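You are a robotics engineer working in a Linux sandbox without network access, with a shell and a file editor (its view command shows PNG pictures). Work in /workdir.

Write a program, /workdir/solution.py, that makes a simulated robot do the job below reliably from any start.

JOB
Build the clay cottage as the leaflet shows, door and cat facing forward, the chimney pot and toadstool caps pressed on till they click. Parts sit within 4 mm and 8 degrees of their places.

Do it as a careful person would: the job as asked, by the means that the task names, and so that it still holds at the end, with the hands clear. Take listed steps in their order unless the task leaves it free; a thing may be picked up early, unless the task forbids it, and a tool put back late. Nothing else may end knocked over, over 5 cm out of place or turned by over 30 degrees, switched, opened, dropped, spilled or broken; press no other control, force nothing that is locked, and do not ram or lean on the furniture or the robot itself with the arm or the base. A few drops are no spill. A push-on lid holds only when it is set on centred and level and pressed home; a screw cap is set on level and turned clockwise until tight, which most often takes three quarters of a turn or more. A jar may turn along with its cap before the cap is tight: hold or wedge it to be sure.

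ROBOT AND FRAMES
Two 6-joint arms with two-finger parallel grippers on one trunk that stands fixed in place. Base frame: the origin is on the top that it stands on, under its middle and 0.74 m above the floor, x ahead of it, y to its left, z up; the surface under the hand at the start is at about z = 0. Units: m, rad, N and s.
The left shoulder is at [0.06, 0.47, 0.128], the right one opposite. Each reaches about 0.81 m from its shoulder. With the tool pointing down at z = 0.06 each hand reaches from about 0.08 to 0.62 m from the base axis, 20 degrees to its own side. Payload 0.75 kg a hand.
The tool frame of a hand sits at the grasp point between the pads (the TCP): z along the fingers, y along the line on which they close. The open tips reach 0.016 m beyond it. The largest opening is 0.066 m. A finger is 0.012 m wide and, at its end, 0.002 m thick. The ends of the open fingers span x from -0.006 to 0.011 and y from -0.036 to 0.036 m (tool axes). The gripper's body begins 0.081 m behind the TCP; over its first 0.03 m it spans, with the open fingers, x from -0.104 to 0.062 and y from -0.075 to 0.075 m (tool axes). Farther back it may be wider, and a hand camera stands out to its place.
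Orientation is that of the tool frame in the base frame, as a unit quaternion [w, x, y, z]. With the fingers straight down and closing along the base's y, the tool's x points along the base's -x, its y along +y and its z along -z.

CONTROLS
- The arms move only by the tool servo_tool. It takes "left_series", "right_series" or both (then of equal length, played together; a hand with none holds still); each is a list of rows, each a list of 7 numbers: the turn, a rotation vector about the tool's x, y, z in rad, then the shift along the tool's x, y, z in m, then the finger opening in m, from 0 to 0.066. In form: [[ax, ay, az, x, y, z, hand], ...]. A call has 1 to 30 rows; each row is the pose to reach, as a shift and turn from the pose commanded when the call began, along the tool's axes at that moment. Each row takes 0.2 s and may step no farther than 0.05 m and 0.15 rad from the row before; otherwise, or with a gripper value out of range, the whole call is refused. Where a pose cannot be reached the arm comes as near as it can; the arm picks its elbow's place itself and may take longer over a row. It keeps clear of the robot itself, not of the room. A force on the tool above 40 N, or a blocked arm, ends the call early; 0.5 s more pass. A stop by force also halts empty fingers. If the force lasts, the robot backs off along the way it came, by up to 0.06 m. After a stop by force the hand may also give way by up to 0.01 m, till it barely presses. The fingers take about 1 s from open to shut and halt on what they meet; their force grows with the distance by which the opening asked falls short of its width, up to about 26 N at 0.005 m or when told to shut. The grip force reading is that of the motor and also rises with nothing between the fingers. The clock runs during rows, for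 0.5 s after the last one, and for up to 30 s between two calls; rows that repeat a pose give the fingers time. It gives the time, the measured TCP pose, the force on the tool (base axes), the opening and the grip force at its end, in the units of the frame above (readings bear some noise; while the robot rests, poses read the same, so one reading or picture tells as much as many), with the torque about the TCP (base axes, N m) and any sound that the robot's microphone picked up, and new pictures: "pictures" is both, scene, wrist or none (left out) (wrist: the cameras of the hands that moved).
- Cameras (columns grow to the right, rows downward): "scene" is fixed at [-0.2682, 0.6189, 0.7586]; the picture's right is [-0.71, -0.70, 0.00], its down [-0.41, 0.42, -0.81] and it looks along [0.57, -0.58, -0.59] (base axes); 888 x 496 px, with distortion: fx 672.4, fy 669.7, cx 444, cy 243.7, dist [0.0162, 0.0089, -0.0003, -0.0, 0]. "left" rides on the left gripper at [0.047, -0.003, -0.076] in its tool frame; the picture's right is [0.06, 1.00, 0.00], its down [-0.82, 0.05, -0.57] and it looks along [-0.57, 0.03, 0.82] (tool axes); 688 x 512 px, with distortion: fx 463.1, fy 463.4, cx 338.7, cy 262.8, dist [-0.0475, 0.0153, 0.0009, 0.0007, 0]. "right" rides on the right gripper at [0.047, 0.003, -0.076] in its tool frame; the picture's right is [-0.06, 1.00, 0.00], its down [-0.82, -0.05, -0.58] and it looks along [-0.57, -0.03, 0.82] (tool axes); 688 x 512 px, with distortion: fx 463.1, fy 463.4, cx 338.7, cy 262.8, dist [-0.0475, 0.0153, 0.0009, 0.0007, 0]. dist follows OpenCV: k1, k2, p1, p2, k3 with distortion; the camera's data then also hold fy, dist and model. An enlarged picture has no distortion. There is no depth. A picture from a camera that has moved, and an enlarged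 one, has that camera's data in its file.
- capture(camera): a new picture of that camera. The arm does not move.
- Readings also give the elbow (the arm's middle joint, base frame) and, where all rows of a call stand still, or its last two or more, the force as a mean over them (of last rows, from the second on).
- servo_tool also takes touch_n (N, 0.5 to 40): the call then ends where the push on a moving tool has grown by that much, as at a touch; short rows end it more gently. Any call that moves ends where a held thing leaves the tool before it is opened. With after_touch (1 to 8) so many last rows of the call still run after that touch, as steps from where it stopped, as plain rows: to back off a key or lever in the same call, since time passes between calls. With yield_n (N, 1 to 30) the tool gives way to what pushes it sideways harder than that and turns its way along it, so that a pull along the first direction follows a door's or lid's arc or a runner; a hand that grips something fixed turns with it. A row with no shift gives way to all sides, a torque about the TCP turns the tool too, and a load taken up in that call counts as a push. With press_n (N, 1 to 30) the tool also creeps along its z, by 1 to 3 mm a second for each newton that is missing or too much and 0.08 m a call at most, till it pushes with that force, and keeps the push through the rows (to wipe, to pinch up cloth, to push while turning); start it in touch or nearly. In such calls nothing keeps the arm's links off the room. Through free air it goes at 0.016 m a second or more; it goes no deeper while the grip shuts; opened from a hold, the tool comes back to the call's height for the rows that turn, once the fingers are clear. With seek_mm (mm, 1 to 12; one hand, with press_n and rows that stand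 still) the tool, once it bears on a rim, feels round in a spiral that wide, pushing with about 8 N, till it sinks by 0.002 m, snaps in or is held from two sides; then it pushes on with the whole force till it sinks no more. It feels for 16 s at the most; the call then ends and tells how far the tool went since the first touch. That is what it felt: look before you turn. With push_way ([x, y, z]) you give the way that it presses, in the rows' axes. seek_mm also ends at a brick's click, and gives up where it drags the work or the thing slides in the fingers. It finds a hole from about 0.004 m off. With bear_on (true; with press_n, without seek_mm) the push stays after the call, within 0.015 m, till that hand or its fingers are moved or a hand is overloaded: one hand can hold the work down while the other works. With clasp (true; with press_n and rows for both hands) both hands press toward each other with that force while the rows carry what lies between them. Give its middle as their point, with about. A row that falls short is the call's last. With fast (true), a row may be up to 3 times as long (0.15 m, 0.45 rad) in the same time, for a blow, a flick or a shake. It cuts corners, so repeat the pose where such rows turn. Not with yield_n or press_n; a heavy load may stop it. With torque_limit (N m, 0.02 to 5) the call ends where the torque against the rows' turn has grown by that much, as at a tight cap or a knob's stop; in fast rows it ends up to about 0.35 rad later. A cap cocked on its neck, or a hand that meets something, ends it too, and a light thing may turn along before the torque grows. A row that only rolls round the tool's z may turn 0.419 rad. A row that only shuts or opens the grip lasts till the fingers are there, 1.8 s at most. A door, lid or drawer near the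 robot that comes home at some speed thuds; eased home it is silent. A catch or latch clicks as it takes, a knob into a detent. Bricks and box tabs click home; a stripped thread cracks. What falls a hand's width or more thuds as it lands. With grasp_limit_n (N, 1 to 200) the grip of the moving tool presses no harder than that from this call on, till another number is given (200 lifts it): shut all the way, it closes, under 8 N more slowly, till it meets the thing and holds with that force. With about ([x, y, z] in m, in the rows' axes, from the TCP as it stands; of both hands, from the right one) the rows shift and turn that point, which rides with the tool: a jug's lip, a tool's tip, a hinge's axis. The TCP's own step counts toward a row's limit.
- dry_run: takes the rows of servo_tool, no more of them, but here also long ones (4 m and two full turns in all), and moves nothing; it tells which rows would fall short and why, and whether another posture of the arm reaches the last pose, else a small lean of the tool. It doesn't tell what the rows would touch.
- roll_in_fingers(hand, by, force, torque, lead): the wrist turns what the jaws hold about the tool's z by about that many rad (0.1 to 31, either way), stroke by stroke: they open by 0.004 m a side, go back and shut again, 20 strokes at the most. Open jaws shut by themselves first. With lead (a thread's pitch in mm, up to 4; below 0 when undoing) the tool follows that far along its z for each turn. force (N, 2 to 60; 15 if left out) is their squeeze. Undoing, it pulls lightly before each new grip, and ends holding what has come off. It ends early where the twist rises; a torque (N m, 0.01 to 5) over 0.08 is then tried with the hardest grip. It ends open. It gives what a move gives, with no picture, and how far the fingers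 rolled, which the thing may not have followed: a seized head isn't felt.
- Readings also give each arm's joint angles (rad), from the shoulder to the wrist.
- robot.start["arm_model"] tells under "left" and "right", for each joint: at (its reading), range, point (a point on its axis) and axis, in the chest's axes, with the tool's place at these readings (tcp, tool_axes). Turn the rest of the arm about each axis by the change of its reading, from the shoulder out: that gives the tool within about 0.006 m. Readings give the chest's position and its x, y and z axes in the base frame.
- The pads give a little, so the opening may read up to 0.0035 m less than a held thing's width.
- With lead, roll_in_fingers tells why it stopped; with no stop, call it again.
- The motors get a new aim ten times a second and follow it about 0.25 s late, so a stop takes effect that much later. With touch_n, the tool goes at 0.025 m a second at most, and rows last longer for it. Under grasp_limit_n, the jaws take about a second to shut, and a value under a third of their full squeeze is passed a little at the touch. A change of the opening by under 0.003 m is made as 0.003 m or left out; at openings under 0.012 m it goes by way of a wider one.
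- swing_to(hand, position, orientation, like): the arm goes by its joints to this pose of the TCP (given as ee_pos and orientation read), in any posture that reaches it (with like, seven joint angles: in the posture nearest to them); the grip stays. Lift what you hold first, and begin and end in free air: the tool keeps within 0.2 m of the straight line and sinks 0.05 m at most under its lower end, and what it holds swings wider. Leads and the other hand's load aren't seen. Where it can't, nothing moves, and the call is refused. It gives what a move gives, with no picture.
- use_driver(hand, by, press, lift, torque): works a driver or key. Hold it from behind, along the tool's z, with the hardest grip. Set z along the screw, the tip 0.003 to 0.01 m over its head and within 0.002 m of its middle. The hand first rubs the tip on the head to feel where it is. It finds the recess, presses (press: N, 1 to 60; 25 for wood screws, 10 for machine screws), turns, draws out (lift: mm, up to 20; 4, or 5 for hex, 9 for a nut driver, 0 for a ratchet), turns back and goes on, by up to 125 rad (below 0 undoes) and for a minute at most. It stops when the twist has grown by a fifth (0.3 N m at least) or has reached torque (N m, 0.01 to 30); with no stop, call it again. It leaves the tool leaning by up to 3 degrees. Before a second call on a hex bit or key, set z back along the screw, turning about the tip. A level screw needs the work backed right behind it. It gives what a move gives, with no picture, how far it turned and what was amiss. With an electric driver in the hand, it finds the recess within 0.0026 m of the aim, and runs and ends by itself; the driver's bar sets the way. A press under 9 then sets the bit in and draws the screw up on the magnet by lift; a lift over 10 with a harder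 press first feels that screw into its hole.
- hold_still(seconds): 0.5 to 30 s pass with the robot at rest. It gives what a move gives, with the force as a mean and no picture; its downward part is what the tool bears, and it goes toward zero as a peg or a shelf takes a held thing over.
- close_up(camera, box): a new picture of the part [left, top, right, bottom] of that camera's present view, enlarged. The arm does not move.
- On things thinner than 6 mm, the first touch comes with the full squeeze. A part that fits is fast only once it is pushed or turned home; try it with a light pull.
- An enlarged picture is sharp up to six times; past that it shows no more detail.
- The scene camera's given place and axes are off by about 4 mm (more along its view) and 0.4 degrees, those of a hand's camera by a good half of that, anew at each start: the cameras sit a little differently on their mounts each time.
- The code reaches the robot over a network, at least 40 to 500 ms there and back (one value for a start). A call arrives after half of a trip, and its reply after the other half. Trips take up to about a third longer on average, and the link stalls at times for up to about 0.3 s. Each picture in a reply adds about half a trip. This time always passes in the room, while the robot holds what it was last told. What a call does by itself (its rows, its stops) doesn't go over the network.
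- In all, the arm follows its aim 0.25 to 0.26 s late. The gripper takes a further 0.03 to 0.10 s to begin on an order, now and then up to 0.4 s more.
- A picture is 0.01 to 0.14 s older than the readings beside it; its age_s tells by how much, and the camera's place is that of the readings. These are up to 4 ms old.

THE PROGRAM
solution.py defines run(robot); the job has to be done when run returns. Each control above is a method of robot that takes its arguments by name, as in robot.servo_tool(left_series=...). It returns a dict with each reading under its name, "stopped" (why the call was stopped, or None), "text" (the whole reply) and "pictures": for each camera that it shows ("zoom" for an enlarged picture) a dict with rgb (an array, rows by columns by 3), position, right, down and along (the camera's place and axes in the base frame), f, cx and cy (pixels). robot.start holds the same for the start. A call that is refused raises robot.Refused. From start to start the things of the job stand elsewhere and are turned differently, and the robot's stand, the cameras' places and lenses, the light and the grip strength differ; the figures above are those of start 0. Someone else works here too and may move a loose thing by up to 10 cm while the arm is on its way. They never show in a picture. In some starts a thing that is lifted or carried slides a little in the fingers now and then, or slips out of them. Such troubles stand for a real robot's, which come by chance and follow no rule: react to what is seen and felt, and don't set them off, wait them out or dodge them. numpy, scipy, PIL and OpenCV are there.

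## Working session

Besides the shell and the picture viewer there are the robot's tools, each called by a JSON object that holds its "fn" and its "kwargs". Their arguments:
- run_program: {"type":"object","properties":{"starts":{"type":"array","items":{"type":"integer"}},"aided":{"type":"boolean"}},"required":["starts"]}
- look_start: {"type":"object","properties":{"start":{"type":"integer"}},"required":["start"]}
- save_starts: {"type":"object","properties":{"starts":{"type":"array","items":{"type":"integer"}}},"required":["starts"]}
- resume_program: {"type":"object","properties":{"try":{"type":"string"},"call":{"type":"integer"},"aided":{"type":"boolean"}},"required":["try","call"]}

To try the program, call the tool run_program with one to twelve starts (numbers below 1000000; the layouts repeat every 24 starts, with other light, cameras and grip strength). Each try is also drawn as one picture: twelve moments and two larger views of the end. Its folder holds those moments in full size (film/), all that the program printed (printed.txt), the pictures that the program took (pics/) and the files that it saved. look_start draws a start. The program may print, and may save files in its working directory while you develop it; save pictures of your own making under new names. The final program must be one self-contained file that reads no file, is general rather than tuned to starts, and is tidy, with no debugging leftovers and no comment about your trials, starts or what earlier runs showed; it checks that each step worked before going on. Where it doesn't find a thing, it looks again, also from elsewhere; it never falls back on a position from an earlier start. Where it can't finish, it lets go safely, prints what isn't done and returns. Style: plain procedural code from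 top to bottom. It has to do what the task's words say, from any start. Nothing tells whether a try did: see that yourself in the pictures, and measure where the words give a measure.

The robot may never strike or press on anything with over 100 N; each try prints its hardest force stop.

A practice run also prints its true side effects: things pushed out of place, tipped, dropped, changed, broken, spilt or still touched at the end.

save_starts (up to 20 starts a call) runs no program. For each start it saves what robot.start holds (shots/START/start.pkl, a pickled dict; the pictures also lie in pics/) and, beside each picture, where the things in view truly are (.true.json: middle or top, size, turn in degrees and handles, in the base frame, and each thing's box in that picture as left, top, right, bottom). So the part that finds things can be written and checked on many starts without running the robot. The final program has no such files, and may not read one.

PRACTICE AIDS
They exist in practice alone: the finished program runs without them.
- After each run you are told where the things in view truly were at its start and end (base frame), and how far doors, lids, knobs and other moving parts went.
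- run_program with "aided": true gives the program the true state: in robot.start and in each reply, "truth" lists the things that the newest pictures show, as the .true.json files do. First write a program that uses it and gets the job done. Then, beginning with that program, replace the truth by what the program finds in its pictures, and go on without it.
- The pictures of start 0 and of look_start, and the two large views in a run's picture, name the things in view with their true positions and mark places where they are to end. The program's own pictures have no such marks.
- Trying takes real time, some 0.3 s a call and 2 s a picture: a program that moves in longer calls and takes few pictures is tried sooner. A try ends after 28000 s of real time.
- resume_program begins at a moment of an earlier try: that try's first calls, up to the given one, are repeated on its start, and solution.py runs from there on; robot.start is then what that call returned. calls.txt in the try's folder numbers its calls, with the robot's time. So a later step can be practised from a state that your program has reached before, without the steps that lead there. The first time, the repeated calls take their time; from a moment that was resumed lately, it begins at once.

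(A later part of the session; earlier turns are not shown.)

{"fn": "run_program", "kwargs": {"starts": [101,102,103,104,105,106,107,108,110,111]}}

```text
start 101: the program ran to its end; ended at 1255 s after 751 calls; force stops 0; side effects: none; picture: runs/053_start101/film.png
truly, at the start (base frame, m): cottage lawn middle [0.178, -0.155, 0.008], turned 180.0 degrees; battery tea light middle [0.061, 0.07, 0.018], turned 24.0 degrees; blue door wall middle [0.215, 0.054, 0.039], turned 0.0 degrees; window wall middle [0.215, 0.089, 0.039], turned 0.0 degrees; window wall middle [0.215, 0.123, 0.039], turned 0.0 degrees; window wall middle [0.215, 0.157, 0.039], turned 0.0 degrees; corner log middle [0.196, -0.296, 0.039], turned -90.0 degrees; corner log middle [0.196, -0.34, 0.039], turned -90.0 degrees; corner log middle [0.244, -0.296, 0.039], turned -90.0 degrees; corner log middle [0.244, -0.34, 0.039], turned -90.0 degrees; cottage roof middle [0.357, 0.111, 0.028], turned 50.0 degrees; toadstool stem middle [0.305, -0.243, 0.023], turned -93.0 degrees; toadstool stem middle [0.143, -0.269, 0.023], turned -105.0 degrees; picket fence middle [0.215, 0.225, 0.024], turned 0.0 degrees; picket fence middle [0.215, 0.191, 0.024], turned 0.0 degrees; cat figure middle [0.295, -0.308, 0.026], turned 174.0 degrees
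truly, at the end (base frame, m): cottage lawn middle [0.178, -0.155, 0.008], turned 180.0 degrees; blue door wall middle [0.203, -0.133, 0.039], turned 180.0 degrees; window wall middle [0.202, -0.206, 0.039], turned 0.0 degrees; window wall middle [0.167, -0.17, 0.039], turned -90.0 degrees; corner log middle [0.239, -0.206, 0.039], turned -31.0 degrees; corner log middle [0.239, -0.134, 0.039], turned -120.0 degrees; corner log middle [0.167, -0.206, 0.039], turned -44.0 degrees; corner log middle [0.167, -0.134, 0.039], turned -121.0 degrees; cottage roof middle [0.203, -0.17, 0.094], turned 179.0 degrees; toadstool stem middle [0.118, -0.205, 0.028], turned 119.0 degrees; toadstool stem middle [0.106, -0.159, 0.028], turned -139.0 degrees; picket fence middle [0.162, -0.093, 0.024], turned 0.0 degrees; picket fence middle [0.244, -0.093, 0.024], turned 0.0 degrees; cat figure middle [0.11, -0.104, 0.031], turned -179.0 degrees; chimney pot middle [0.167, -0.2, 0.12], turned -49.0 degrees; toadstool cap middle [0.106, -0.159, 0.052], turned 77.0 degrees
Trying again, because the cat may have slid in the fingers
The cottage is built.

start 102: the program ran to its end; ended at 1355 s after 845 calls; force stops 0; side effects: none; picture: runs/053_start102/film.png
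truly, at the start (base frame, m): cottage lawn middle [0.345, -0.124, 0.008], turned -82.0 degrees; battery tea light middle [0.113, -0.049, 0.018], turned -54.0 degrees; blue door wall middle [0.215, 0.054, 0.039], turned 0.0 degrees; window wall middle [0.215, 0.089, 0.039], turned 0.0 degrees; window wall middle [0.215, 0.123, 0.039], turned 0.0 degrees; window wall middle [0.215, 0.157, 0.039], turned 0.0 degrees; corner log middle [0.196, -0.296, 0.039], turned -90.0 degrees; corner log middle [0.196, -0.34, 0.039], turned -90.0 degrees; corner log middle [0.244, -0.296, 0.039], turned -90.0 degrees; corner log middle [0.244, -0.34, 0.039], turned -90.0 degrees; cottage roof middle [0.371, 0.178, 0.028], turned -114.0 degrees; toadstool stem middle [0.337, -0.29, 0.023], turned -32.0 degrees; toadstool stem middle [0.393, -0.428, 0.023], turned 117.0 degrees; picket fence middle [0.215, 0.225, 0.024], turned 0.0 degrees; picket fence middle [0.215, 0.191, 0.024], turned 0.0 degrees; cat figure middle [0.283, -0.466, 0.026], turned 45.0 degrees
truly, at the end (base frame, m): cottage lawn middle [0.345, -0.124, 0.008], turned -82.0 degrees; blue door wall middle [0.32, -0.102, 0.039], turned -82.0 degrees; window wall middle [0.352, -0.061, 0.039], turned 8.0 degrees; corner log middle [0.387, -0.057, 0.039], turned -52.0 degrees; corner log middle [0.316, -0.066, 0.039], turned -127.0 degrees; corner log middle [0.326, -0.138, 0.039], turned -114.0 degrees; cottage roof middle [0.357, -0.097, 0.094], turned -82.0 degrees; picket fence middle [0.286, -0.148, 0.024], turned -82.0 degrees; picket fence middle [0.275, -0.067, 0.024], turned -82.0 degrees; cat figure middle [0.304, -0.198, 0.031], turned -82.0 degrees; chimney pot middle [0.392, -0.128, 0.12], turned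 102.0 degrees; toadstool cap middle [0.359, -0.195, 0.052], turned -45.0 degrees; orange t-shirt middle [0.288, 0.585, 0.022], its own corners (two of the hem, then the upper outer ends) [[0.338, 0.608, 0.003], [0.284, 0.579, 0.002], [0.256, 0.647, 0.001], [0.332, 0.47, 0.002]], the middle of its top edge [0.243, 0.55, 0.002], 22% lying open; button box middle [0.275, -0.651, 0.014], turned -85.0 degrees; magnet box middle [0.18, -0.651, 0.015], turned -94.0 degrees; address label middle [0.42, -0.706, 0.075], turned -90.0 degrees
The cottage is built.

start 103: the program ran to its end; ended at 1186 s after 738 calls; force stops 0; side effects: none; picture: runs/053_start103/film.png
truly, at the start (base frame, m): cottage lawn middle [0.286, -0.109, 0.008], turned -89.0 degrees; battery tea light middle [0.493, 0.159, 0.018], turned 115.0 degrees; blue door wall middle [0.265, 0.054, 0.039], turned 0.0 degrees; window wall middle [0.265, 0.089, 0.039], turned 0.0 degrees; window wall middle [0.265, 0.123, 0.039], turned 0.0 degrees; window wall middle [0.265, 0.157, 0.039], turned 0.0 degrees; corner log middle [0.246, -0.296, 0.039], turned -90.0 degrees; corner log middle [0.246, -0.34, 0.039], turned -90.0 degrees; corner log middle [0.294, -0.296, 0.039], turned -90.0 degrees; corner log middle [0.294, -0.34, 0.039], turned -90.0 degrees; cottage roof middle [0.387, 0.089, 0.028], turned -83.0 degrees; toadstool stem middle [0.326, -0.444, 0.023], turned -18.0 degrees; toadstool stem middle [0.429, -0.263, 0.023], turned 114.0 degrees; picket fence middle [0.265, 0.225, 0.024], turned 0.0 degrees; picket fence middle [0.265, 0.191, 0.024], turned 0.0 degrees; cat figure middle [0.44, -0.097, 0.026], turned -175.0 degrees
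truly, at the end (base frame, m): cottage lawn middle [0.286, -0.109, 0.008], turned -89.0 degrees; battery tea light middle [0.301, -0.083, 0.023], turned 98.0 degrees; blue door wall middle [0.262, -0.085, 0.039], turned -89.0 degrees; window wall middle [0.337, -0.083, 0.039], turned -89.0 degrees; window wall middle [0.3, -0.047, 0.039], turned 1.0 degrees; window wall middle [0.301, -0.119, 0.039], turned 1.0 degrees; corner log middle [0.336, -0.047, 0.039], turned -44.0 degrees; corner log middle [0.264, -0.049, 0.039], turned -134.0 degrees; corner log middle [0.265, -0.121, 0.039], turned -100.0 degrees; cottage roof middle [0.3, -0.084, 0.094], turned -89.0 degrees; toadstool stem middle [0.291, -0.181, 0.028], turned 3.0 degrees; picket fence middle [0.224, -0.126, 0.024], turned -89.0 degrees; picket fence middle [0.223, -0.044, 0.024], turned -89.0 degrees; cat figure middle [0.237, -0.178, 0.031], turned -88.0 degrees; chimney pot middle [0.331, -0.119, 0.12], turned -74.0 degrees; toadstool cap middle [0.291, -0.181, 0.052], turned -122.0 degrees
The cottage is built.

start 104: the program ran to its end; ended at 1125 s after 707 calls; force stops 0; side effects: none; picture: runs/053_start104/film.png
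truly, at the start (base frame, m): cottage lawn middle [0.36, -0.224, 0.008], turned -105.0 degrees; battery tea light middle [0.333, 0.141, 0.018], turned 165.0 degrees; blue door wall middle [0.215, -0.046, 0.039], turned 0.0 degrees; window wall middle [0.215, -0.011, 0.039], turned 0.0 degrees; window wall middle [0.215, 0.023, 0.039], turned 0.0 degrees; window wall middle [0.215, 0.057, 0.039], turned 0.0 degrees; corner log middle [0.196, -0.396, 0.039], turned -90.0 degrees; corner log middle [0.196, -0.44, 0.039], turned -90.0 degrees; corner log middle [0.244, -0.396, 0.039], turned -90.0 degrees; corner log middle [0.244, -0.44, 0.039], turned -90.0 degrees; cottage roof middle [0.348, 0.02, 0.028], turned -58.0 degrees; toadstool stem middle [0.302, -0.367, 0.023], turned 109.0 degrees; toadstool stem middle [0.187, -0.269, 0.023], turned -140.0 degrees; picket fence middle [0.215, 0.125, 0.024], turned 0.0 degrees; picket fence middle [0.215, 0.091, 0.024], turned 0.0 degrees; cat figure middle [0.13, -0.236, 0.026], turned 128.0 degrees
truly, at the end (base frame, m): cottage lawn middle [0.36, -0.224, 0.008], turned -105.0 degrees; battery tea light middle [0.381, -0.203, 0.023], turned -166.0 degrees; blue door wall middle [0.345, -0.194, 0.039], turned -105.0 degrees; window wall middle [0.39, -0.169, 0.039], turned -15.0 degrees; window wall middle [0.371, -0.238, 0.039], turned -15.0 degrees; corner log middle [0.426, -0.178, 0.039], turned -45.0 degrees; corner log middle [0.356, -0.159, 0.039], turned 44.0 degrees; corner log middle [0.337, -0.229, 0.039], turned 31.0 degrees; cottage roof middle [0.38, -0.203, 0.094], turned -105.0 degrees; toadstool stem middle [0.393, -0.294, 0.028], turned 75.0 degrees; toadstool stem middle [0.345, -0.294,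 0.028], turned -155.0 degrees; picket fence middle [0.296, -0.223, 0.024], turned -105.0 degrees; picket fence middle [0.318, -0.143, 0.024], turned -105.0 degrees; cat figure middle [0.294, -0.276, 0.031], turned -105.0 degrees; chimney pot middle [0.4, -0.246, 0.12], turned -89.0 degrees; toadstool cap middle [0.393, -0.294, 0.052], turned 81.0 degrees
The cottage is built.

start 105: the program ran to its end; ended at 1260 s after 760 calls; force stops 0; side effects: none; picture: runs/053_start105/film.png
truly, at the start (base frame, m): cottage lawn middle [0.237, -0.121, 0.008], turned -93.0 degrees; battery tea light middle [0.402, -0.168, 0.018], turned -164.0 degrees; blue door wall middle [0.215, 0.054, 0.039], turned 0.0 degrees; window wall middle [0.215, 0.089, 0.039], turned 0.0 degrees; window wall middle [0.215, 0.123, 0.039], turned 0.0 degrees; window wall middle [0.215, 0.157, 0.039], turned 0.0 degrees; corner log middle [0.196, -0.296, 0.039], turned -90.0 degrees; corner log middle [0.196, -0.34, 0.039], turned -90.0 degrees; corner log middle [0.244, -0.296, 0.039], turned -90.0 degrees; corner log middle [0.244, -0.34, 0.039], turned -90.0 degrees; cottage roof middle [0.375, 0.126, 0.028], turned 174.0 degrees; toadstool stem middle [0.086, -0.138, 0.023], turned 104.0 degrees; toadstool stem middle [0.334, -0.301, 0.023], turned -84.0 degrees; picket fence middle [0.215, 0.225, 0.024], turned 0.0 degrees; picket fence middle [0.215, 0.191, 0.024], turned 0.0 degrees; cat figure middle [0.405, -0.353, 0.026], turned -109.0 degrees
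truly, at the end (base frame, m): cottage lawn middle [0.236, -0.12, 0.008], turned -93.0 degrees; battery tea light middle [0.253, -0.096, 0.023], turned 145.0 degrees; blue door wall middle [0.215, -0.094, 0.039], turned -93.0 degrees; window wall middle [0.289, -0.098, 0.039], turned -93.0 degrees; window wall middle [0.255, -0.061, 0.039], turned -3.0 degrees; window wall middle [0.251, -0.132, 0.039], turned -3.0 degrees; corner log middle [0.291, -0.062, 0.039], turned -48.0 degrees; corner log middle [0.219, -0.058, 0.039], turned -138.0 degrees; corner log middle [0.215, -0.131, 0.039], turned -126.0 degrees; cottage roof middle [0.253, -0.096, 0.094], turned -93.0 degrees; toadstool stem middle [0.236, -0.193, 0.028], turned 42.0 degrees; picket fence middle [0.173, -0.134, 0.024], turned -93.0 degrees; picket fence middle [0.178, -0.051, 0.024], turned -93.0 degrees; cat figure middle [0.183, -0.185, 0.031], turned -93.0 degrees; chimney pot middle [0.281, -0.133, 0.12], turned -95.0 degrees; toadstool cap middle [0.236, -0.193, 0.052], turned -177.0 degrees
Trying again, because the wall may have slid in the fingers
The cottage is built.

start 106: the program ran to its end; ended at 1423 s after 876 calls; force stops 0; side effects: none; picture: runs/053_start106/film.png
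truly, at the start (base frame, m): cottage lawn middle [0.318, -0.099, 0.008], turned 90.0 degrees; battery tea light middle [0.108, 0.156, 0.018], turned 131.0 degrees; blue door wall middle [0.215, 0.054, 0.039], turned 0.0 degrees; window wall middle [0.215, 0.089, 0.039], turned 0.0 degrees; window wall middle [0.215, 0.123, 0.039], turned 0.0 degrees; window wall middle [0.215, 0.157, 0.039], turned 0.0 degrees; corner log middle [0.196, -0.296, 0.039], turned -90.0 degrees; corner log middle [0.196, -0.34, 0.039], turned -90.0 degrees; corner log middle [0.244, -0.296, 0.039], turned -90.0 degrees; corner log middle [0.244, -0.34, 0.039], turned -90.0 degrees; cottage roof middle [0.366, 0.2, 0.028], turned 112.0 degrees; toadstool stem middle [0.131, -0.154, 0.023], turned 32.0 degrees; toadstool stem middle [0.319, -0.293, 0.023], turned 64.0 degrees; picket fence middle [0.215, 0.225, 0.024], turned 0.0 degrees; picket fence middle [0.215, 0.191, 0.024], turned 0.0 degrees; cat figure middle [0.381, -0.249, 0.026], turned -88.0 degrees
truly, at the end (base frame, m): cottage lawn middle [0.318, -0.099, 0.008], turned 90.0 degrees; battery tea light middle [0.302, -0.125, 0.023], turned 171.0 degrees; blue door wall middle [0.34, -0.125, 0.039], turned 90.0 degrees; window wall middle [0.266, -0.124, 0.039], turned -90.0 degrees; window wall middle [0.303, -0.162, 0.039], turned 0.0 degrees; window wall middle [0.302, -0.088, 0.039], turned 0.0 degrees; corner log middle [0.266, -0.161, 0.039], turned -30.0 degrees; corner log middle [0.266, -0.088, 0.039], turned -90.0 degrees; corner log middle [0.338, -0.089, 0.039], turned -120.0 degrees; cottage roof middle [0.303, -0.124, 0.094], turned 90.0 degrees; toadstool stem middle [0.268, -0.04, 0.028], turned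 175.0 degrees; picket fence middle [0.38, -0.083, 0.024], turned 90.0 degrees; picket fence middle [0.379, -0.166, 0.024], turned 90.0 degrees; cat figure middle [0.368, -0.032, 0.031], turned 91.0 degrees; chimney pot middle [0.273, -0.088, 0.12], turned -177.0 degrees; toadstool cap middle [0.314, -0.027, 0.052], turned -91.0 degrees
Trying again, because the light is not where it was
The cottage is built.

start 107: the program ran to its end; ended at 1397 s after 808 calls; force stops 0; side effects: none; picture: runs/053_start107/film.png
truly, at the start (base frame, m): cottage lawn middle [0.305, -0.116, 0.008], turned 104.0 degrees; battery tea light middle [0.054, 0.264, 0.018], turned 78.0 degrees; blue door wall middle [0.215, 0.054, 0.039], turned 0.0 degrees; window wall middle [0.215, 0.089, 0.039], turned 0.0 degrees; window wall middle [0.215, 0.123, 0.039], turned 0.0 degrees; window wall middle [0.215, 0.157, 0.039], turned 0.0 degrees; corner log middle [0.196, -0.296, 0.039], turned -90.0 degrees; corner log middle [0.196, -0.34, 0.039], turned -90.0 degrees; corner log middle [0.244, -0.296, 0.039], turned -90.0 degrees; corner log middle [0.244, -0.34, 0.039], turned -90.0 degrees; cottage roof middle [0.399, 0.154, 0.028], turned 178.0 degrees; toadstool stem middle [0.327, -0.357, 0.023], turned 135.0 degrees; toadstool stem middle [0.158, -0.2, 0.023], turned 3.0 degrees; picket fence middle [0.215, 0.225, 0.024], turned 0.0 degrees; picket fence middle [0.215, 0.191, 0.024], turned 0.0 degrees; cat figure middle [0.404, -0.499, 0.026], turned 160.0 degrees
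truly, at the end (base frame, m): cottage lawn middle [0.305, -0.116, 0.008], turned 104.0 degrees; battery tea light middle [0.297, -0.144, 0.023], turned 63.0 degrees; blue door wall middle [0.334, -0.134, 0.039], turned 104.0 degrees; window wall middle [0.305, -0.179, 0.039], turned 14.0 degrees; window wall middle [0.287, -0.109, 0.039], turned 14.0 degrees; corner log middle [0.27, -0.187, 0.039], turned -46.0 degrees; corner log middle [0.252, -0.118, 0.039], turned -76.0 degrees; corner log middle [0.323, -0.1, 0.039], turned -121.0 degrees; cottage roof middle [0.296, -0.144, 0.094], turned 104.0 degrees; toadstool stem middle [0.241, -0.069, 0.028], turned -50.0 degrees; toadstool stem middle [0.283, -0.047, 0.028], turned -43.0 degrees; picket fence middle [0.361, -0.084, 0.024], turned 104.0 degrees; picket fence middle [0.381, -0.164, 0.024], turned 104.0 degrees; cat figure middle [0.337, -0.038, 0.031], turned 104.0 degrees; chimney pot middle [0.258, -0.116, 0.12], turned 179.0 degrees; toadstool cap middle [0.241, -0.069, 0.052], turned 75.0 degrees
The cottage is built.

start 108: the program ran to its end; ended at 1343 s after 776 calls; force stops 0; side effects: none; picture: runs/053_start108/film.png
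truly, at the start (base frame, m): cottage lawn middle [0.177, -0.144, 0.008], turned -97.0 degrees; battery tea light middle [0.111, 0.229, 0.018], turned -30.0 degrees; blue door wall middle [0.215, 0.004, 0.039], turned 0.0 degrees; window wall middle [0.215, 0.039, 0.039], turned 0.0 degrees; window wall middle [0.215, 0.073, 0.039], turned 0.0 degrees; window wall middle [0.215, 0.107, 0.039], turned 0.0 degrees; corner log middle [0.196, -0.346, 0.039], turned -90.0 degrees; corner log middle [0.196, -0.39, 0.039], turned -90.0 degrees; corner log middle [0.244, -0.346, 0.039], turned -90.0 degrees; corner log middle [0.244, -0.39, 0.039], turned -90.0 degrees; cottage roof middle [0.391, 0.114, 0.028], turned 3.0 degrees; toadstool stem middle [0.336, -0.442, 0.023], turned -171.0 degrees; toadstool stem middle [0.276, -0.494, 0.023], turned -167.0 degrees; picket fence middle [0.215, 0.175, 0.024], turned 0.0 degrees; picket fence middle [0.215, 0.141, 0.024], turned 0.0 degrees; cat figure middle [0.426, -0.173, 0.026], turned -14.0 degrees
truly, at the end (base frame, m): cottage lawn middle [0.177, -0.144, 0.008], turned -97.0 degrees; blue door wall middle [0.158, -0.116, 0.039], turned -97.0 degrees; window wall middle [0.199, -0.085, 0.039], turned -7.0 degrees; corner log middle [0.235, -0.089, 0.039], turned -43.0 degrees; corner log middle [0.163, -0.081, 0.039], turned 24.0 degrees; corner log middle [0.155, -0.153, 0.039], turned -127.0 degrees; cottage roof middle [0.195, -0.121, 0.094], turned -97.0 degrees; picket fence middle [0.113, -0.152, 0.024], turned -97.0 degrees; picket fence middle [0.123, -0.071, 0.024], turned 83.0 degrees; cat figure middle [0.119, -0.205, 0.031], turned -96.0 degrees; chimney pot middle [0.221, -0.16, 0.12], turned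 -68.0 degrees; toadstool cap middle [0.172, -0.216, 0.052], turned 26.0 degrees; toadstool cap middle [0.219, -0.209, 0.052], turned 167.0 degrees; orange t-shirt middle [0.288, 0.535, 0.022], its own corners (two of the hem, then the upper outer ends) [[0.338, 0.559, 0.003], [0.284, 0.529, 0.002], [0.256, 0.597, 0.001], [0.332, 0.42, 0.002]], the middle of its top edge [0.243, 0.5, 0.002], 22% lying open; button box middle [0.275, -0.701, 0.014], turned -85.0 degrees; magnet box middle [0.18, -0.701, 0.015], turned -94.0 degrees
Trying again, because the roof is not where it was
Trying again, because the roof may have slid in the fingers
Trying again, because no hand can carry the stem to its place
Trying again, because no hand can carry the stem to its place
Trying again, because the fence may have slid in the fingers
The cottage is built.

start 110: the program ran to its end; ended at 1226 s after 749 calls; force stops 0; side effects: none; picture: runs/053_start110/film.png
truly, at the start (base frame, m): cottage lawn middle [0.298, -0.113, 0.008], turned -2.0 degrees; battery tea light middle [0.056, 0.26, 0.018], turned -64.0 degrees; blue door wall middle [0.215, 0.054, 0.039], turned 0.0 degrees; window wall middle [0.215, 0.089, 0.039], turned 0.0 degrees; window wall middle [0.215, 0.123, 0.039], turned 0.0 degrees; window wall middle [0.215, 0.157, 0.039], turned 0.0 degrees; corner log middle [0.196, -0.296, 0.039], turned -90.0 degrees; corner log middle [0.196, -0.34, 0.039], turned -90.0 degrees; corner log middle [0.244, -0.296, 0.039], turned -90.0 degrees; corner log middle [0.244, -0.34, 0.039], turned -90.0 degrees; cottage roof middle [0.325, 0.115, 0.028], turned -100.0 degrees; toadstool stem middle [0.321, -0.317, 0.023], turned -131.0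 degrees; toadstool stem middle [0.276, -0.233, 0.023], turned 179.0 degrees; picket fence middle [0.215, 0.225, 0.024], turned 0.0 degrees; picket fence middle [0.215, 0.191, 0.024], turned 0.0 degrees; cat figure middle [0.339, -0.417, 0.026], turned 52.0 degrees
truly, at the end (base frame, m): cottage lawn middle [0.298, -0.113, 0.008], turned -2.0 degrees; battery tea light middle [0.274, -0.097, 0.023], turned -98.0 degrees; window wall middle [0.274, -0.061, 0.039], turned -2.0 degrees; window wall middle [0.237, -0.096, 0.039], turned -92.0 degrees; window wall middle [0.309, -0.098, 0.039], turned -92.0 degrees; corner log middle [0.238, -0.06, 0.039], turned -46.0 degrees; corner log middle [0.236, -0.133, 0.039], turned -122.0 degrees; corner log middle [0.311, -0.063, 0.039], turned -92.0 degrees; cottage roof middle [0.273, -0.098, 0.094], turned -2.0 degrees; toadstool stem middle [0.37, -0.112, 0.028], turned 57.0 degrees; toadstool stem middle [0.359, -0.066, 0.028], turned -160.0 degrees; picket fence middle [0.312, -0.176, 0.024], turned -2.0 degrees; picket fence middle [0.23, -0.173, 0.024], turned -2.0 degrees; cat figure middle [0.365, -0.166, 0.031], turned -2.0 degrees; chimney pot middle [0.31, -0.069, 0.12], turned 90.0 degrees; toadstool cap middle [0.37, -0.112, 0.052], turned -20.0 degrees
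The cottage is built.

start 111: the program ran to its end; ended at 1530 s after 767 calls; force stops 0; side effects: none; picture: runs/053_start111/film.png
truly, at the start (base frame, m): cottage lawn middle [0.223, -0.088, 0.008], turned 13.0 degrees; battery tea light middle [0.321, 0.084, 0.018], turned 3.0 degrees; blue door wall middle [0.215, 0.054, 0.039], turned 0.0 degrees; window wall middle [0.215, 0.089, 0.039], turned 0.0 degrees; window wall middle [0.215, 0.123, 0.039], turned 0.0 degrees; window wall middle [0.215, 0.157, 0.039], turned 0.0 degrees; corner log middle [0.196, -0.296, 0.039], turned -90.0 degrees; corner log middle [0.196, -0.34, 0.039], turned -90.0 degrees; corner log middle [0.244, -0.296, 0.039], turned -90.0 degrees; corner log middle [0.244, -0.34, 0.039], turned -90.0 degrees; cottage roof middle [0.441, 0.22, 0.028], turned 144.0 degrees; toadstool stem middle [0.314, -0.448, 0.023], turned -95.0 degrees; toadstool stem middle [0.273, -0.22, 0.023], turned -62.0 degrees; picket fence middle [0.215, 0.225, 0.024], turned 0.0 degrees; picket fence middle [0.215, 0.191, 0.024], turned 0.0 degrees; cat figure middle [0.338, -0.24, 0.026], turned -100.0 degrees
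truly, at the end (base frame, m): cottage lawn middle [0.223, -0.087, 0.008], turned 13.0 degrees; battery tea light middle [0.195, -0.078, 0.023], turned 53.0 degrees; window wall middle [0.187, -0.043, 0.039], turned -167.0 degrees; window wall middle [0.16, -0.086, 0.039], turned -77.0 degrees; window wall middle [0.23, -0.07, 0.039], turned -77.0 degrees; corner log middle [0.152, -0.051, 0.039], turned -32.0 degrees; corner log middle [0.222, -0.035, 0.039], turned -77.0 degrees; corner log middle [0.238, -0.106, 0.039], turned -122.0 degrees; cottage roof middle [0.194, -0.079, 0.094], turned 13.0 degrees; toadstool stem middle [0.292, -0.067, 0.028], turned 125.0 degrees; toadstool stem middle [0.27, -0.026, 0.028], turned -45.0 degrees; picket fence middle [0.252, -0.145, 0.024], turned 13.0 degrees; picket fence middle [0.172, -0.163, 0.024], turned 13.0 degrees; cat figure middle [0.3, -0.121, 0.031], turned 13.0 degrees; chimney pot middle [0.222, -0.042, 0.12], turned 72.0 degrees; toadstool cap middle [0.27, -0.026, 0.052], turned -40.0 degrees
Trying again, because the door may have slid in the fingers
The cottage is built.
```

```bash
cd /workdir; cmp solution.py dev/cottage_053.py && echo same; ls runs/053_start108 runs/053_start108/film; cat > dev/check053.py <<'E'
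import numpy as np
T={
101:"lawn .178 -.155 .008 180;door .203 -.133 .039 180;wall .202 -.206 .039 0;wall .167 -.17 .039 -90;log .239 -.206 .039 0;log .239 -.134 .039 0;log .167 -.206 .039 0;log .167 -.134 .039 0;roof .203 -.17 .094 179;stem .118 -.205 .028 0;stem .106 -.159 .028 0;fence .162 -.093 .024 0;fence .244 -.093 .024 0;cat .11 -.104 .031 -179;pot .167 -.2 .12 0;cap .106 -.159 .052 0",
102:"lawn .345 -.124 .008 -82;door .32 -.102 .039 -82;wall .352 -.061 .039 8;log .387 -.057 .039 0;log .316 -.066 .039 0;log .326 -.138 .039 0;roof .357 -.097 .094 -82;fence .286 -.148 .024 -82;fence .275 -.067 .024 -82;cat .304 -.198 .031 -82;pot .392 -.128 .12 0;cap .359 -.195 .052 0",
103:"lawn .286 -.109 .008 -89;light .301 -.083 .023 0;door .262 -.085 .039 -89;wall .337 -.083 .039 -89;wall .3 -.047 .039 1;wall .301 -.119 .039 1;log .336 -.047 .039 0;log .264 -.049 .039 0;log .265 -.121 .039 0;roof .3 -.084 .094 -89;stem .291 -.181 .028 0;fence .224 -.126 .024 -89;fence .223 -.044 .024 -89;cat .237 -.178 .031 -88;pot .331 -.119 .12 0;cap .291 -.181 .052 0",
104:"lawn .36 -.224 .008 -105;light .381 -.203 .023 0;door .345 -.194 .039 -105;wall .39 -.169 .039 -15;wall .371 -.238 .039 -15;log .426 -.178 .039 0;log .356 -.159 .039 0;log .337 -.229 .039 0;roof .38 -.203 .094 -105;stem .393 -.294 .028 0;stem .345 -.294 .028 0;fence .296 -.223 .024 -105;fence .318 -.143 .024 -105;cat .294 -.276 .031 -105;pot .4 -.246 .12 0;cap .393 -.294 .052 0",
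105:"lawn .236 -.12 .008 -93;light .253 -.096 .023 0;door .215 -.094 .039 -93;wall .289 -.098 .039 -93;wall .255 -.061 .039 -3;wall .251 -.132 .039 -3;log .291 -.062 .039 0;log .219 -.058 .039 0;log .215 -.131 .039 0;roof .253 -.096 .094 -93;stem .236 -.193 .028 0;fence .173 -.134 .024 -93;fence .178 -.051 .024 -93;cat .183 -.185 .031 -93;pot .281 -.133 .12 0;cap .236 -.193 .052 0",
106:"lawn .318 -.099 .008 90;light .302 -.125 .023 0;door .34 -.125 .039 90;wall .266 -.124 .039 -90;wall .303 -.162 .039 0;wall .302 -.088 .039 0;log .266 -.161 .039 0;log .266 -.088 .039 0;log .338 -.089 .039 0;roof .303 -.124 .094 90;stem .268 -.04 .028 0;fence .38 -.083 .024 90;fence .379 -.166 .024 90;cat .368 -.032 .031 91;pot .273 -.088 .12 0;cap .314 -.027 .052 0",
107:"lawn .305 -.116 .008 104;light .297 -.144 .023 0;door .334 -.134 .039 104;wall .305 -.179 .039 14;wall .287 -.109 .039 14;log .27 -.187 .039 0;log .252 -.118 .039 0;log .323 -.1 .039 0;roof .296 -.144 .094 104;stem .241 -.069 .028 0;stem .283 -.047 .028 0;fence .361 -.084 .024 104;fence .381 -.164 .024 104;cat .337 -.038 .031 104;pot .258 -.116 .12 0;cap .241 -.069 .052 0",
108:"lawn .177 -.144 .008 -97;door .158 -.116 .039 -97;wall .199 -.085 .039 -7;log .235 -.089 .039 0;log .163 -.081 .039 0;log .155 -.153 .039 0;roof .195 -.121 .094 -97;fence .113 -.152 .024 -97;fence .123 -.071 .024 83;cat .119 -.205 .031 -96;pot .221 -.16 .12 0;cap .172 -.216 .052 0;cap .219 -.209 .052 0",
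110:"lawn .298 -.113 .008 -2;light .274 -.097 .023 0;wall .274 -.061 .039 -2;wall .237 -.096 .039 -92;wall .309 -.098 .039 -92;log .238 -.06 .039 0;log .236 -.133 .039 0;log .311 -.063 .039 0;roof .273 -.098 .094 -2;stem .37 -.112 .028 0;stem .359 -.066 .028 0;fence .312 -.176 .024 -2;fence .23 -.173 .024 -2;cat .365 -.166 .031 -2;pot .31 -.069 .12 0;cap .37 -.112 .052 0",
111:"lawn .223 -.087 .008 13;light .195 -.078 .023 0;wall .187 -.043 .039 -167;wall .16 -.086 .039 -77;wall .23 -.07 .039 -77;log .152 -.051 .039 0;log .222 -.035 .039 0;log .238 -.106 .039 0;roof .194 -.079 .094 13;stem .292 -.067 .028 0;stem .27 -.026 .028 0;fence .252 -.145 .024 13;fence .172 -.163 .024 13;cat .3 -.121 .031 13;pot .222 -.042 .12 0;cap .27 -.026 .052 0"}
H=np.array([-25,15])
P={'light':[(*H,23,None)],'door':[(-25,-22.5,39,(0,360))],'wall':[(-25,51,39,(0,180)),(-61,15,39,(90,180)),(11,15,39,(90,180))],
'log':[(*(H+[a,b]),39,None) for a in(-36,36) for b in(-36,36)],'roof':[(*H,94,(0,360))],'pot':[(11,45,120,None)],
'stem':[(72,4,28,None),(60,50,28,None)],'cap':[(72,4,52,None),(60,50,52,None)],'fence':[(-66,-62,24,(0,180)),(16,-62,24,(0,180))],'cat':[(68,-50,31,(0,360))]}
for s,t in T.items():
    rows=[(r.split()[0],*map(float,r.split()[1:])) for r in t.split(';')]; _,x,y,_,a=rows[0]; c,n=np.cos(np.radians(a)),np.sin(np.radians(a)); out=[]
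    for k,X,Y,Z,A in rows[1:]:
        p=1e3*np.array([c*(X-x)+n*(Y-y),-n*(X-x)+c*(Y-y),Z]); g=min(P[k],key=lambda g:np.linalg.norm(p-g[:3]))
        out.append((np.linalg.norm(p-g[:3]),abs((A-a-g[3][0]+g[3][1]/2)%g[3][1]-g[3][1]/2) if g[3] else 0,k))
    print(s,len(out),'worst %.1f mm (%s)'%(max(out)[0],max(out)[2]),'worst turn',max(o[1] for o in out))
E
python3 dev/check053.py; for d in runs/053_*; do ls $d/pics/*.png | wc -l; done | tr '\n' ' '
```

```text
same
runs/053_start108:
calls.txt
film
film.png
pics
printed.txt
solution.py

runs/053_start108/film:
00_0s.png
01_35s.png
02_102s.png
03_152s.png
04_217s.png
05_305s.png
06_419s.png
07_588s.png
08_839s.png
09_1015s.png
10_1191s.png
11_1343s.png
101 15 worst 1.0 mm (cat) worst turn 1.0
102 11 worst 1.1 mm (pot) worst turn 0.0
103 15 worst 1.2 mm (door) worst turn 1.0
104 15 worst 1.4 mm (fence) worst turn 0
105 15 worst 1.4 mm (wall) worst turn 0
106 15 worst 2.0 mm (wall) worst turn 1.0
107 15 worst 1.5 mm (fence) worst turn 0
108 12 worst 0.8 mm (pot) worst turn 1.0
110 15 worst 1.2 mm (log) worst turn 0
111 15 worst 2.1 mm (pot) worst turn 0
140 151 137 149 146 167 157 174 142 146 
```

```bash
cd /workdir; cat > dev/ends.py <<'E'
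import sys,glob,os,cv2,numpy as np
runs=sorted(glob.glob('/workdir/runs/%s_start*'%sys.argv[1])); tiles=[]
for d in runs:
    fs=sorted(glob.glob(d+'/pics/*.png'),key=lambda f:int(os.path.basename(f).split('_')[0]))[-2:]
    for f in fs:
        im=cv2.imread(f)[10:370,130:550].copy(); cv2.putText(im,d.split('start')[1],(5,22),0,.7,(0,0,255),2); tiles.append(im)
for k,part in enumerate((tiles[:12],tiles[12:])):
    if part:
        part=part+[np.zeros_like(part[0])]*(-len(part)%4)
        cv2.imwrite('/tmp/ends%d.jpg'%k,np.vstack([np.hstack(part[i:i+4]) for i in range(0,len(part),4)]),[1,92])
E
python3 dev/ends.py 053; grep -c -i "snap" runs/053_*/calls.txt; head -3 runs/053_start108/calls.txt | cut -c1-200
```

```text
runs/053_start101/calls.txt:0
runs/053_start102/calls.txt:0
runs/053_start103/calls.txt:0
runs/053_start104/calls.txt:0
runs/053_start105/calls.txt:0
runs/053_start106/calls.txt:0
runs/053_start107/calls.txt:0
runs/053_start108/calls.txt:0
runs/053_start110/calls.txt:0
runs/053_start111/calls.txt:0
1 1.7 s swing_to
2 2.5 s servo_tool
3 3.7 s swing_to
```

View /tmp/ends0.jpg

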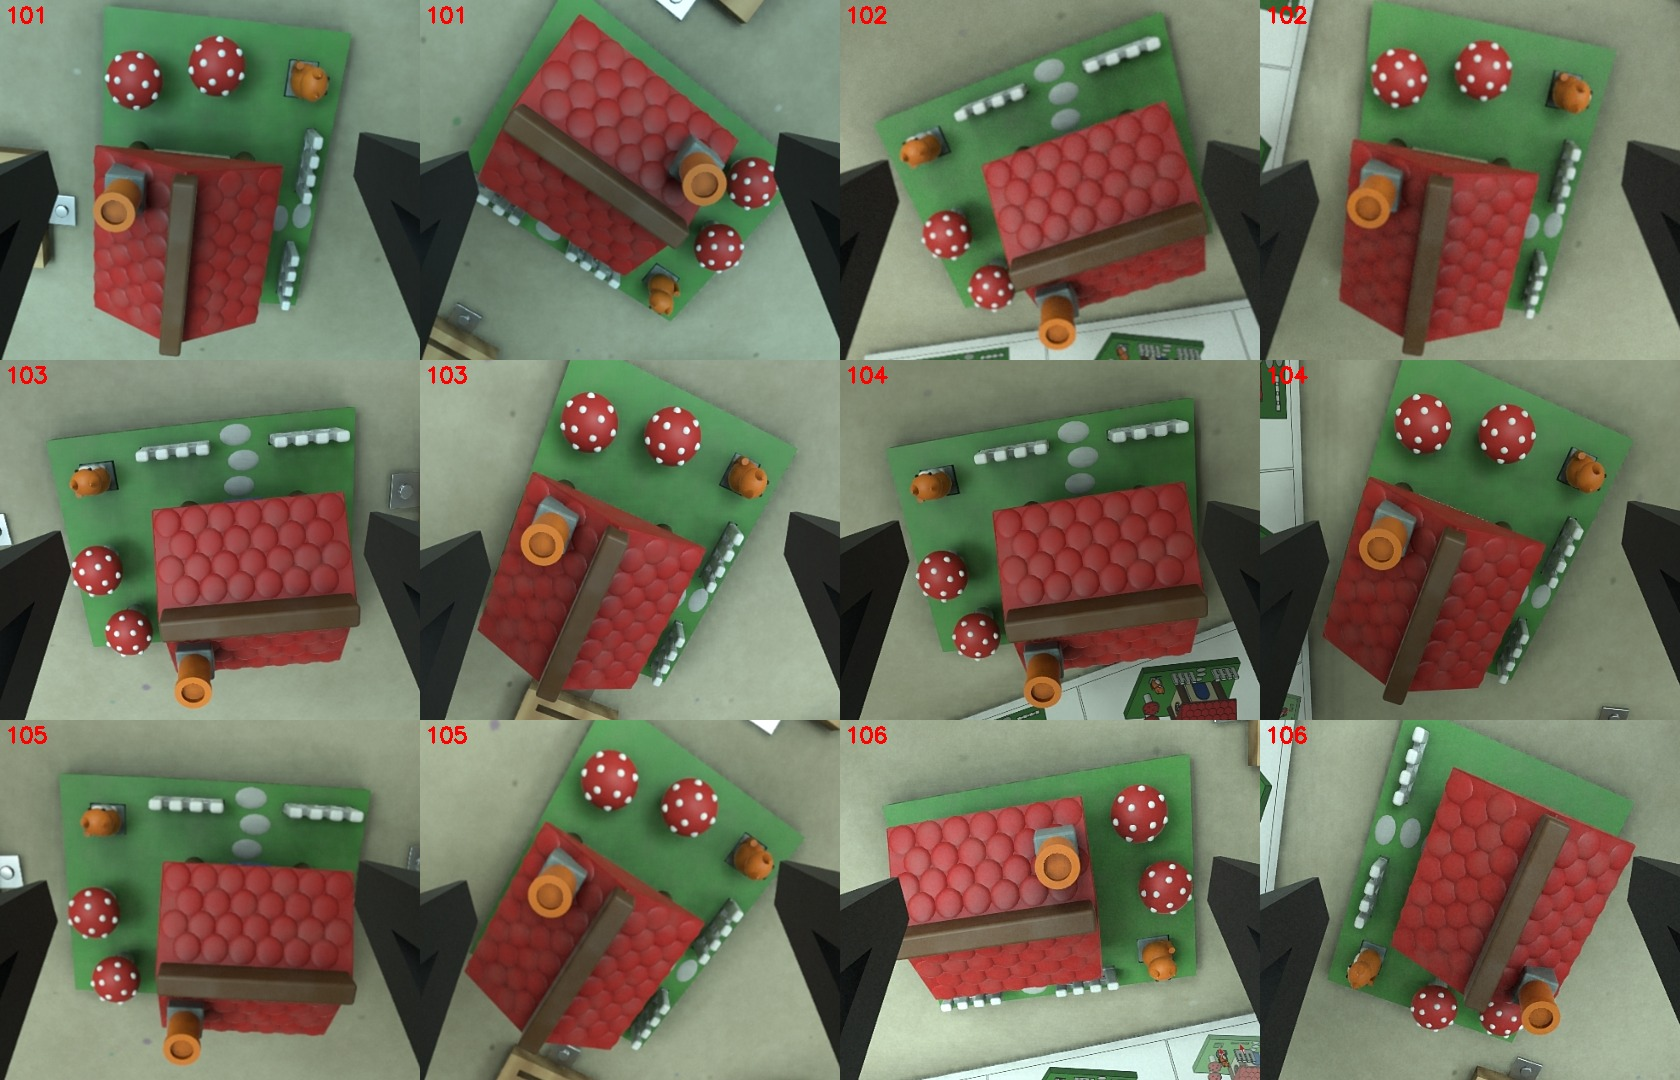

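View /tmp/ends1.jpg

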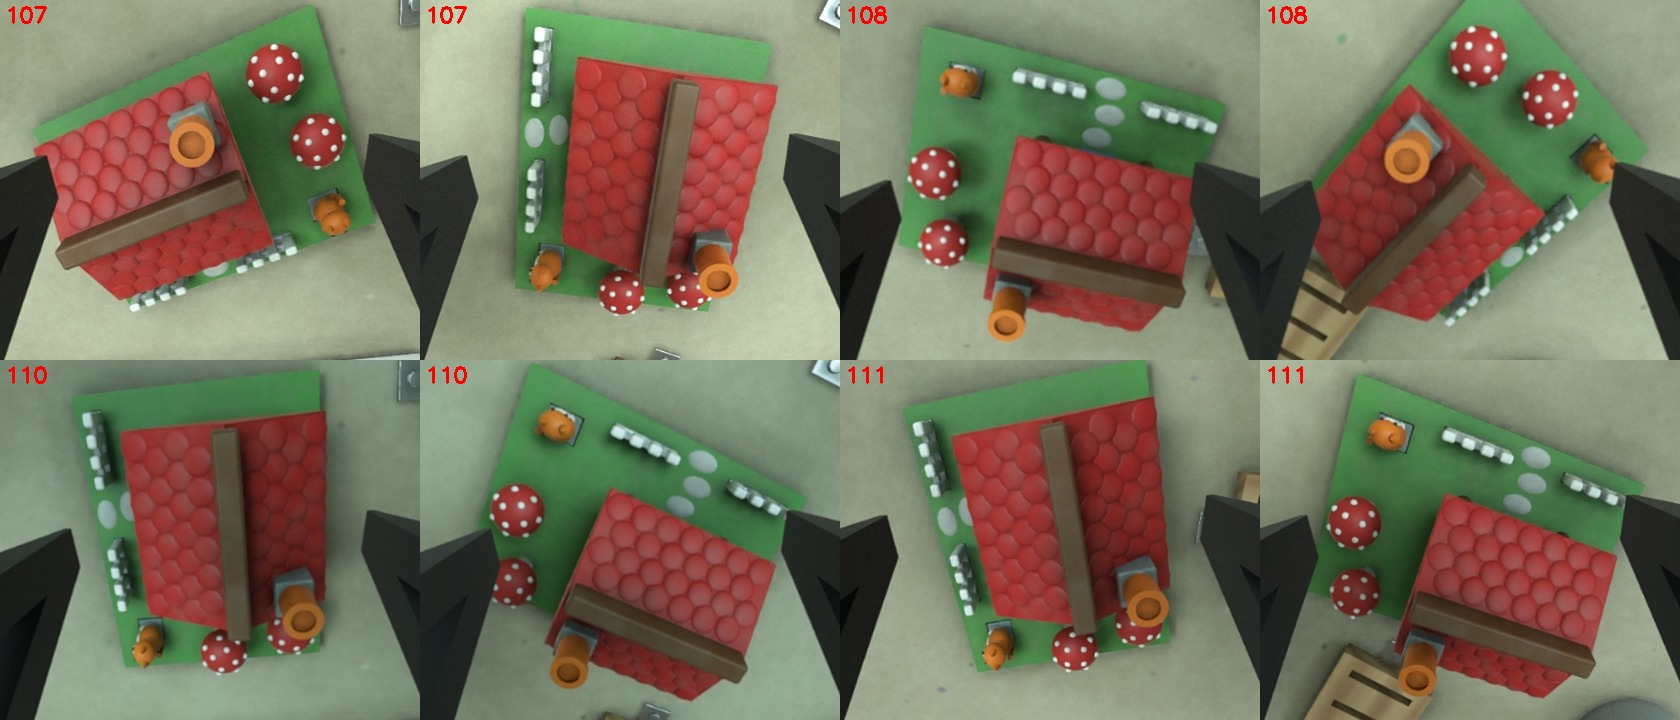

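```bash
cd /workdir; cat > dev/mids.py <<'E'
import sys,glob,os,cv2,numpy as np
runs=sorted(glob.glob('/workdir/runs/%s_start*'%sys.argv[1])); tiles=[]
for d in runs:
    fs=sorted(glob.glob(d+'/pics/*.png'),key=lambda f:int(os.path.basename(f).split('_')[0]))
    for k in range(55,len(fs)):
        im=cv2.imread(fs[k])[60:300,230:450].astype(float)
        if ((im[...,2]>1.9*im[...,1])&(im[...,2]>70)).mean()>.3: break
    for f in fs[k-2:k]:
        im=cv2.imread(f)[30:350,150:530].copy(); cv2.putText(im,d.split('start')[1],(5,22),0,.7,(0,0,255),2); tiles.append(im)
tiles+=[np.zeros_like(tiles[0])]*(-len(tiles)%4)
cv2.imwrite('/tmp/mids.jpg',np.vstack([np.hstack(tiles[i:i+4]) for i in range(0,len(tiles),4)]),[1,92])
E
python3 dev/mids.py 053; sed -n 150,260p src/6_plans.py
```

```text
               for one in known for other in stances(part, pose, [(one.arm, one.grip)], points, gap)]
    return min(carries, key=lambda carry: carry.cost, default=None)


def free_spots(part, points, spots=TABLE_SPOTS):
    """Some of these spots on which a part would stand clear of the points, those that both hands reach first."""
    needed, ranked, chosen = norm(part.kind.points[:, :2], axis=1).max() + 0.012, [], []
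    for spot in spots:
        room = norm(points[(points[:, 2] > spot[2] + 0.005) & (points[:, 2] < 0.2), :2] - spot[:2], axis=1).min() - needed
        reach = max(norm(spot[:2] - shoulder[:2]) for shoulder in SHOULDER.values())
        ranked += [(reach - min(room, 0.03), spot)] if room > 0 else []
    for _, spot in sorted(ranked, key=lambda item: item[0]):
        if len(chosen) < 8 and all(norm(spot - other) > 0.035 for other in chosen):
            chosen.append(spot)
    return chosen


def table_stops(part, points, rests, spots=TABLE_SPOTS):
    return [(None, Record(seat=moved(rest, spot), depth=0, tight=0, floor=spot[2]))
            for spot in free_spots(part, points, spots) for rest in rests]


def stopovers(bench, part, points):
    """Free places where a part can wait for another grip or hand, the handiest first: holders and sockets."""
    if part.name in STORED_IN:
        stores = [thing for thing in bench.things if thing.name in STORES]
        return [(store, place) for store in stores for place in empty_sockets(bench, store) if place.holds in STORED_IN[part.name]]
    on_rack = [apply(pose_of(the(bench, "rack")), np.array([0, y, 0.016])) for y in (-0.08, -0.06, -0.04) if part.name == "roof"]
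    return table_stops(part, points, resting_poses(part.name, False), TABLE_SPOTS + on_rack)


def present_hold(part):
    grip = Record(tool=inv(part.local), width=part.width, cost=0.0, leeway=-0.002)
    return Record(arm=part.holder, grip=grip, cost=0.0)


def by_stopovers(part, taking, leaving, stops, points):
    """Routes from these stances through a stopover to those: each one's cost and first carry, and where that goes."""
    routes = []
    for tried, (store, stop) in enumerate(stops if taking and leaving else ()):
        if tried >= 6 and any(route.cost < EASY_CARRY + tried / 2 for route in routes):
            break
        second = best_carry(part, leaving, seat_pose(store, stop), points, TAKING_GAP)
        first = second and best_carry(part, taking, seat_pose(store, stop), points, LEAVING_GAP)
        routes += [Record(cost=first.cost + second.cost + 2, carry=first, holder=store, place=stop)] if first else []
    return routes


def plan_step(bench, part, holder, place, avoid):
    """The next carry of a part toward its place: straight there, or to a stopover, or round where it lies."""
    points, goal, routes = obstacles(bench, part), seat_pose(holder, place), []
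    for choice in (GRIPS[part.name], GRIPS[part.name] + SPARE_GRIPS[part.name]):
        options = list(product(bench.arms.values(), choice))
        taking = [present_hold(part)] if is_held(bench, part) else stances(part, pose_of(part), options, points, TAKING_GAP)
        direct = best_carry(part, taking, goal, points, LEAVING_GAP)
        routes += [Record(cost=direct.cost, carry=direct, holder=holder, place=place)] if direct else []
        if not direct or direct.cost > EASY_CARRY or place is avoid:
            leaving = stances(part, goal, options, points, LEAVING_GAP)
            routes += by_stopovers(part, taking, leaving, stopovers(bench, part, points), points)
        if any(route.cost < 2 * EASY_CARRY for route in routes):
            break
    if not routes and pose_of(part)[2, 2] < 0.7:
        ends = (stances(part, seat_pose(*stop), options, points, LEAVING_GAP) for stop in stopovers(bench, part, points))
        rests = [rest for rest in resting_poses(part.name, True) if rest[2, 2] < 0.7]
        routes = by_stopovers(part, taking, next(filter(None, ends), []), table_stops(part, points, rests), points)
    if not routes:
        part.lost = part.holder is None
        raise Trouble("no hand can carry the " + part.name + " to its place")
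    best = min(routes, key=lambda route: route.cost + 100 * (route.place is avoid))
    return best.carry, best.holder, best.place


def swing_between(bench, arm, start, end):
    """Swings from these joint angles to those. A wide swing that the controller refuses is made in steps."""
    try:
        swing(bench, arm, forward(arm.side, end))
    except bench.robot.Refused:
        if abs(end - start).max() < 1.2:
            raise
        for part in (1 / 3, 2 / 3, 1):
            swing(bench, arm, forward(arm.side, start + (end - start) * part))


def travel(bench, arm, goal):
    """Takes the hand to a pose in free air, over the things that are in the way."""
    shape, points = hand_shape(arm.asked if not arm.load else arm.opening, arm.load), around_arm(bench, arm)
    ends = [inverse(arm.side, pose) for pose in (arm.local, goal)]
    margin = min(0.018, *[clearance(pose, shape, points) - 0.002 for pose in (arm.local, goal)])
    ways = [[]]
    for back, height in product((0, 0.06), (0.10, 0.13, 0.16, 0.19, 0.22, 0.26, 0.30)):
        drawn_back = [pose @ shift(z=-back) for pose in (arm.local, goal)]
        raised = [inverse(arm.side, moved(pose, (height - pose[2, 3]) * UP)) for pose in drawn_back if pose[2, 3] < height - 0.01]
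        ways.append([np.clip(q, JOINT_LOW + 0.06, JOINT_HIGH - 0.06) for q in raised])
    drawn_in = np.array([(ends[0][0] + ends[1][0]) / 2, -0.35, 1.75, 0, 1.7, (ends[0][5] + ends[1][5]) / 2])
    ways += [way[:1] + [drawn_in] + way[1:] for way in ways[3:]]
    for way in ways:
        legs = list(zip([ends[0]] + way, way + [ends[1]]))
        steps = (a + (b - a) * part for a, b in legs for part in np.linspace(0, 1, int(np.abs(b - a).max() / 0.05) + 3))
        if all(clearance(forward(arm.side, q), shape, points) > margin for q in steps):
            arm.parked = False
            try:
                for start, end in legs:
                    swing_between(bench, arm, start, end)
                return
            except bench.robot.Refused:
                if end is ends[1]:
                    break
    arm.failures.append(goal)
    raise NoWay("there is no free way for the " + arm.side + " hand")
```

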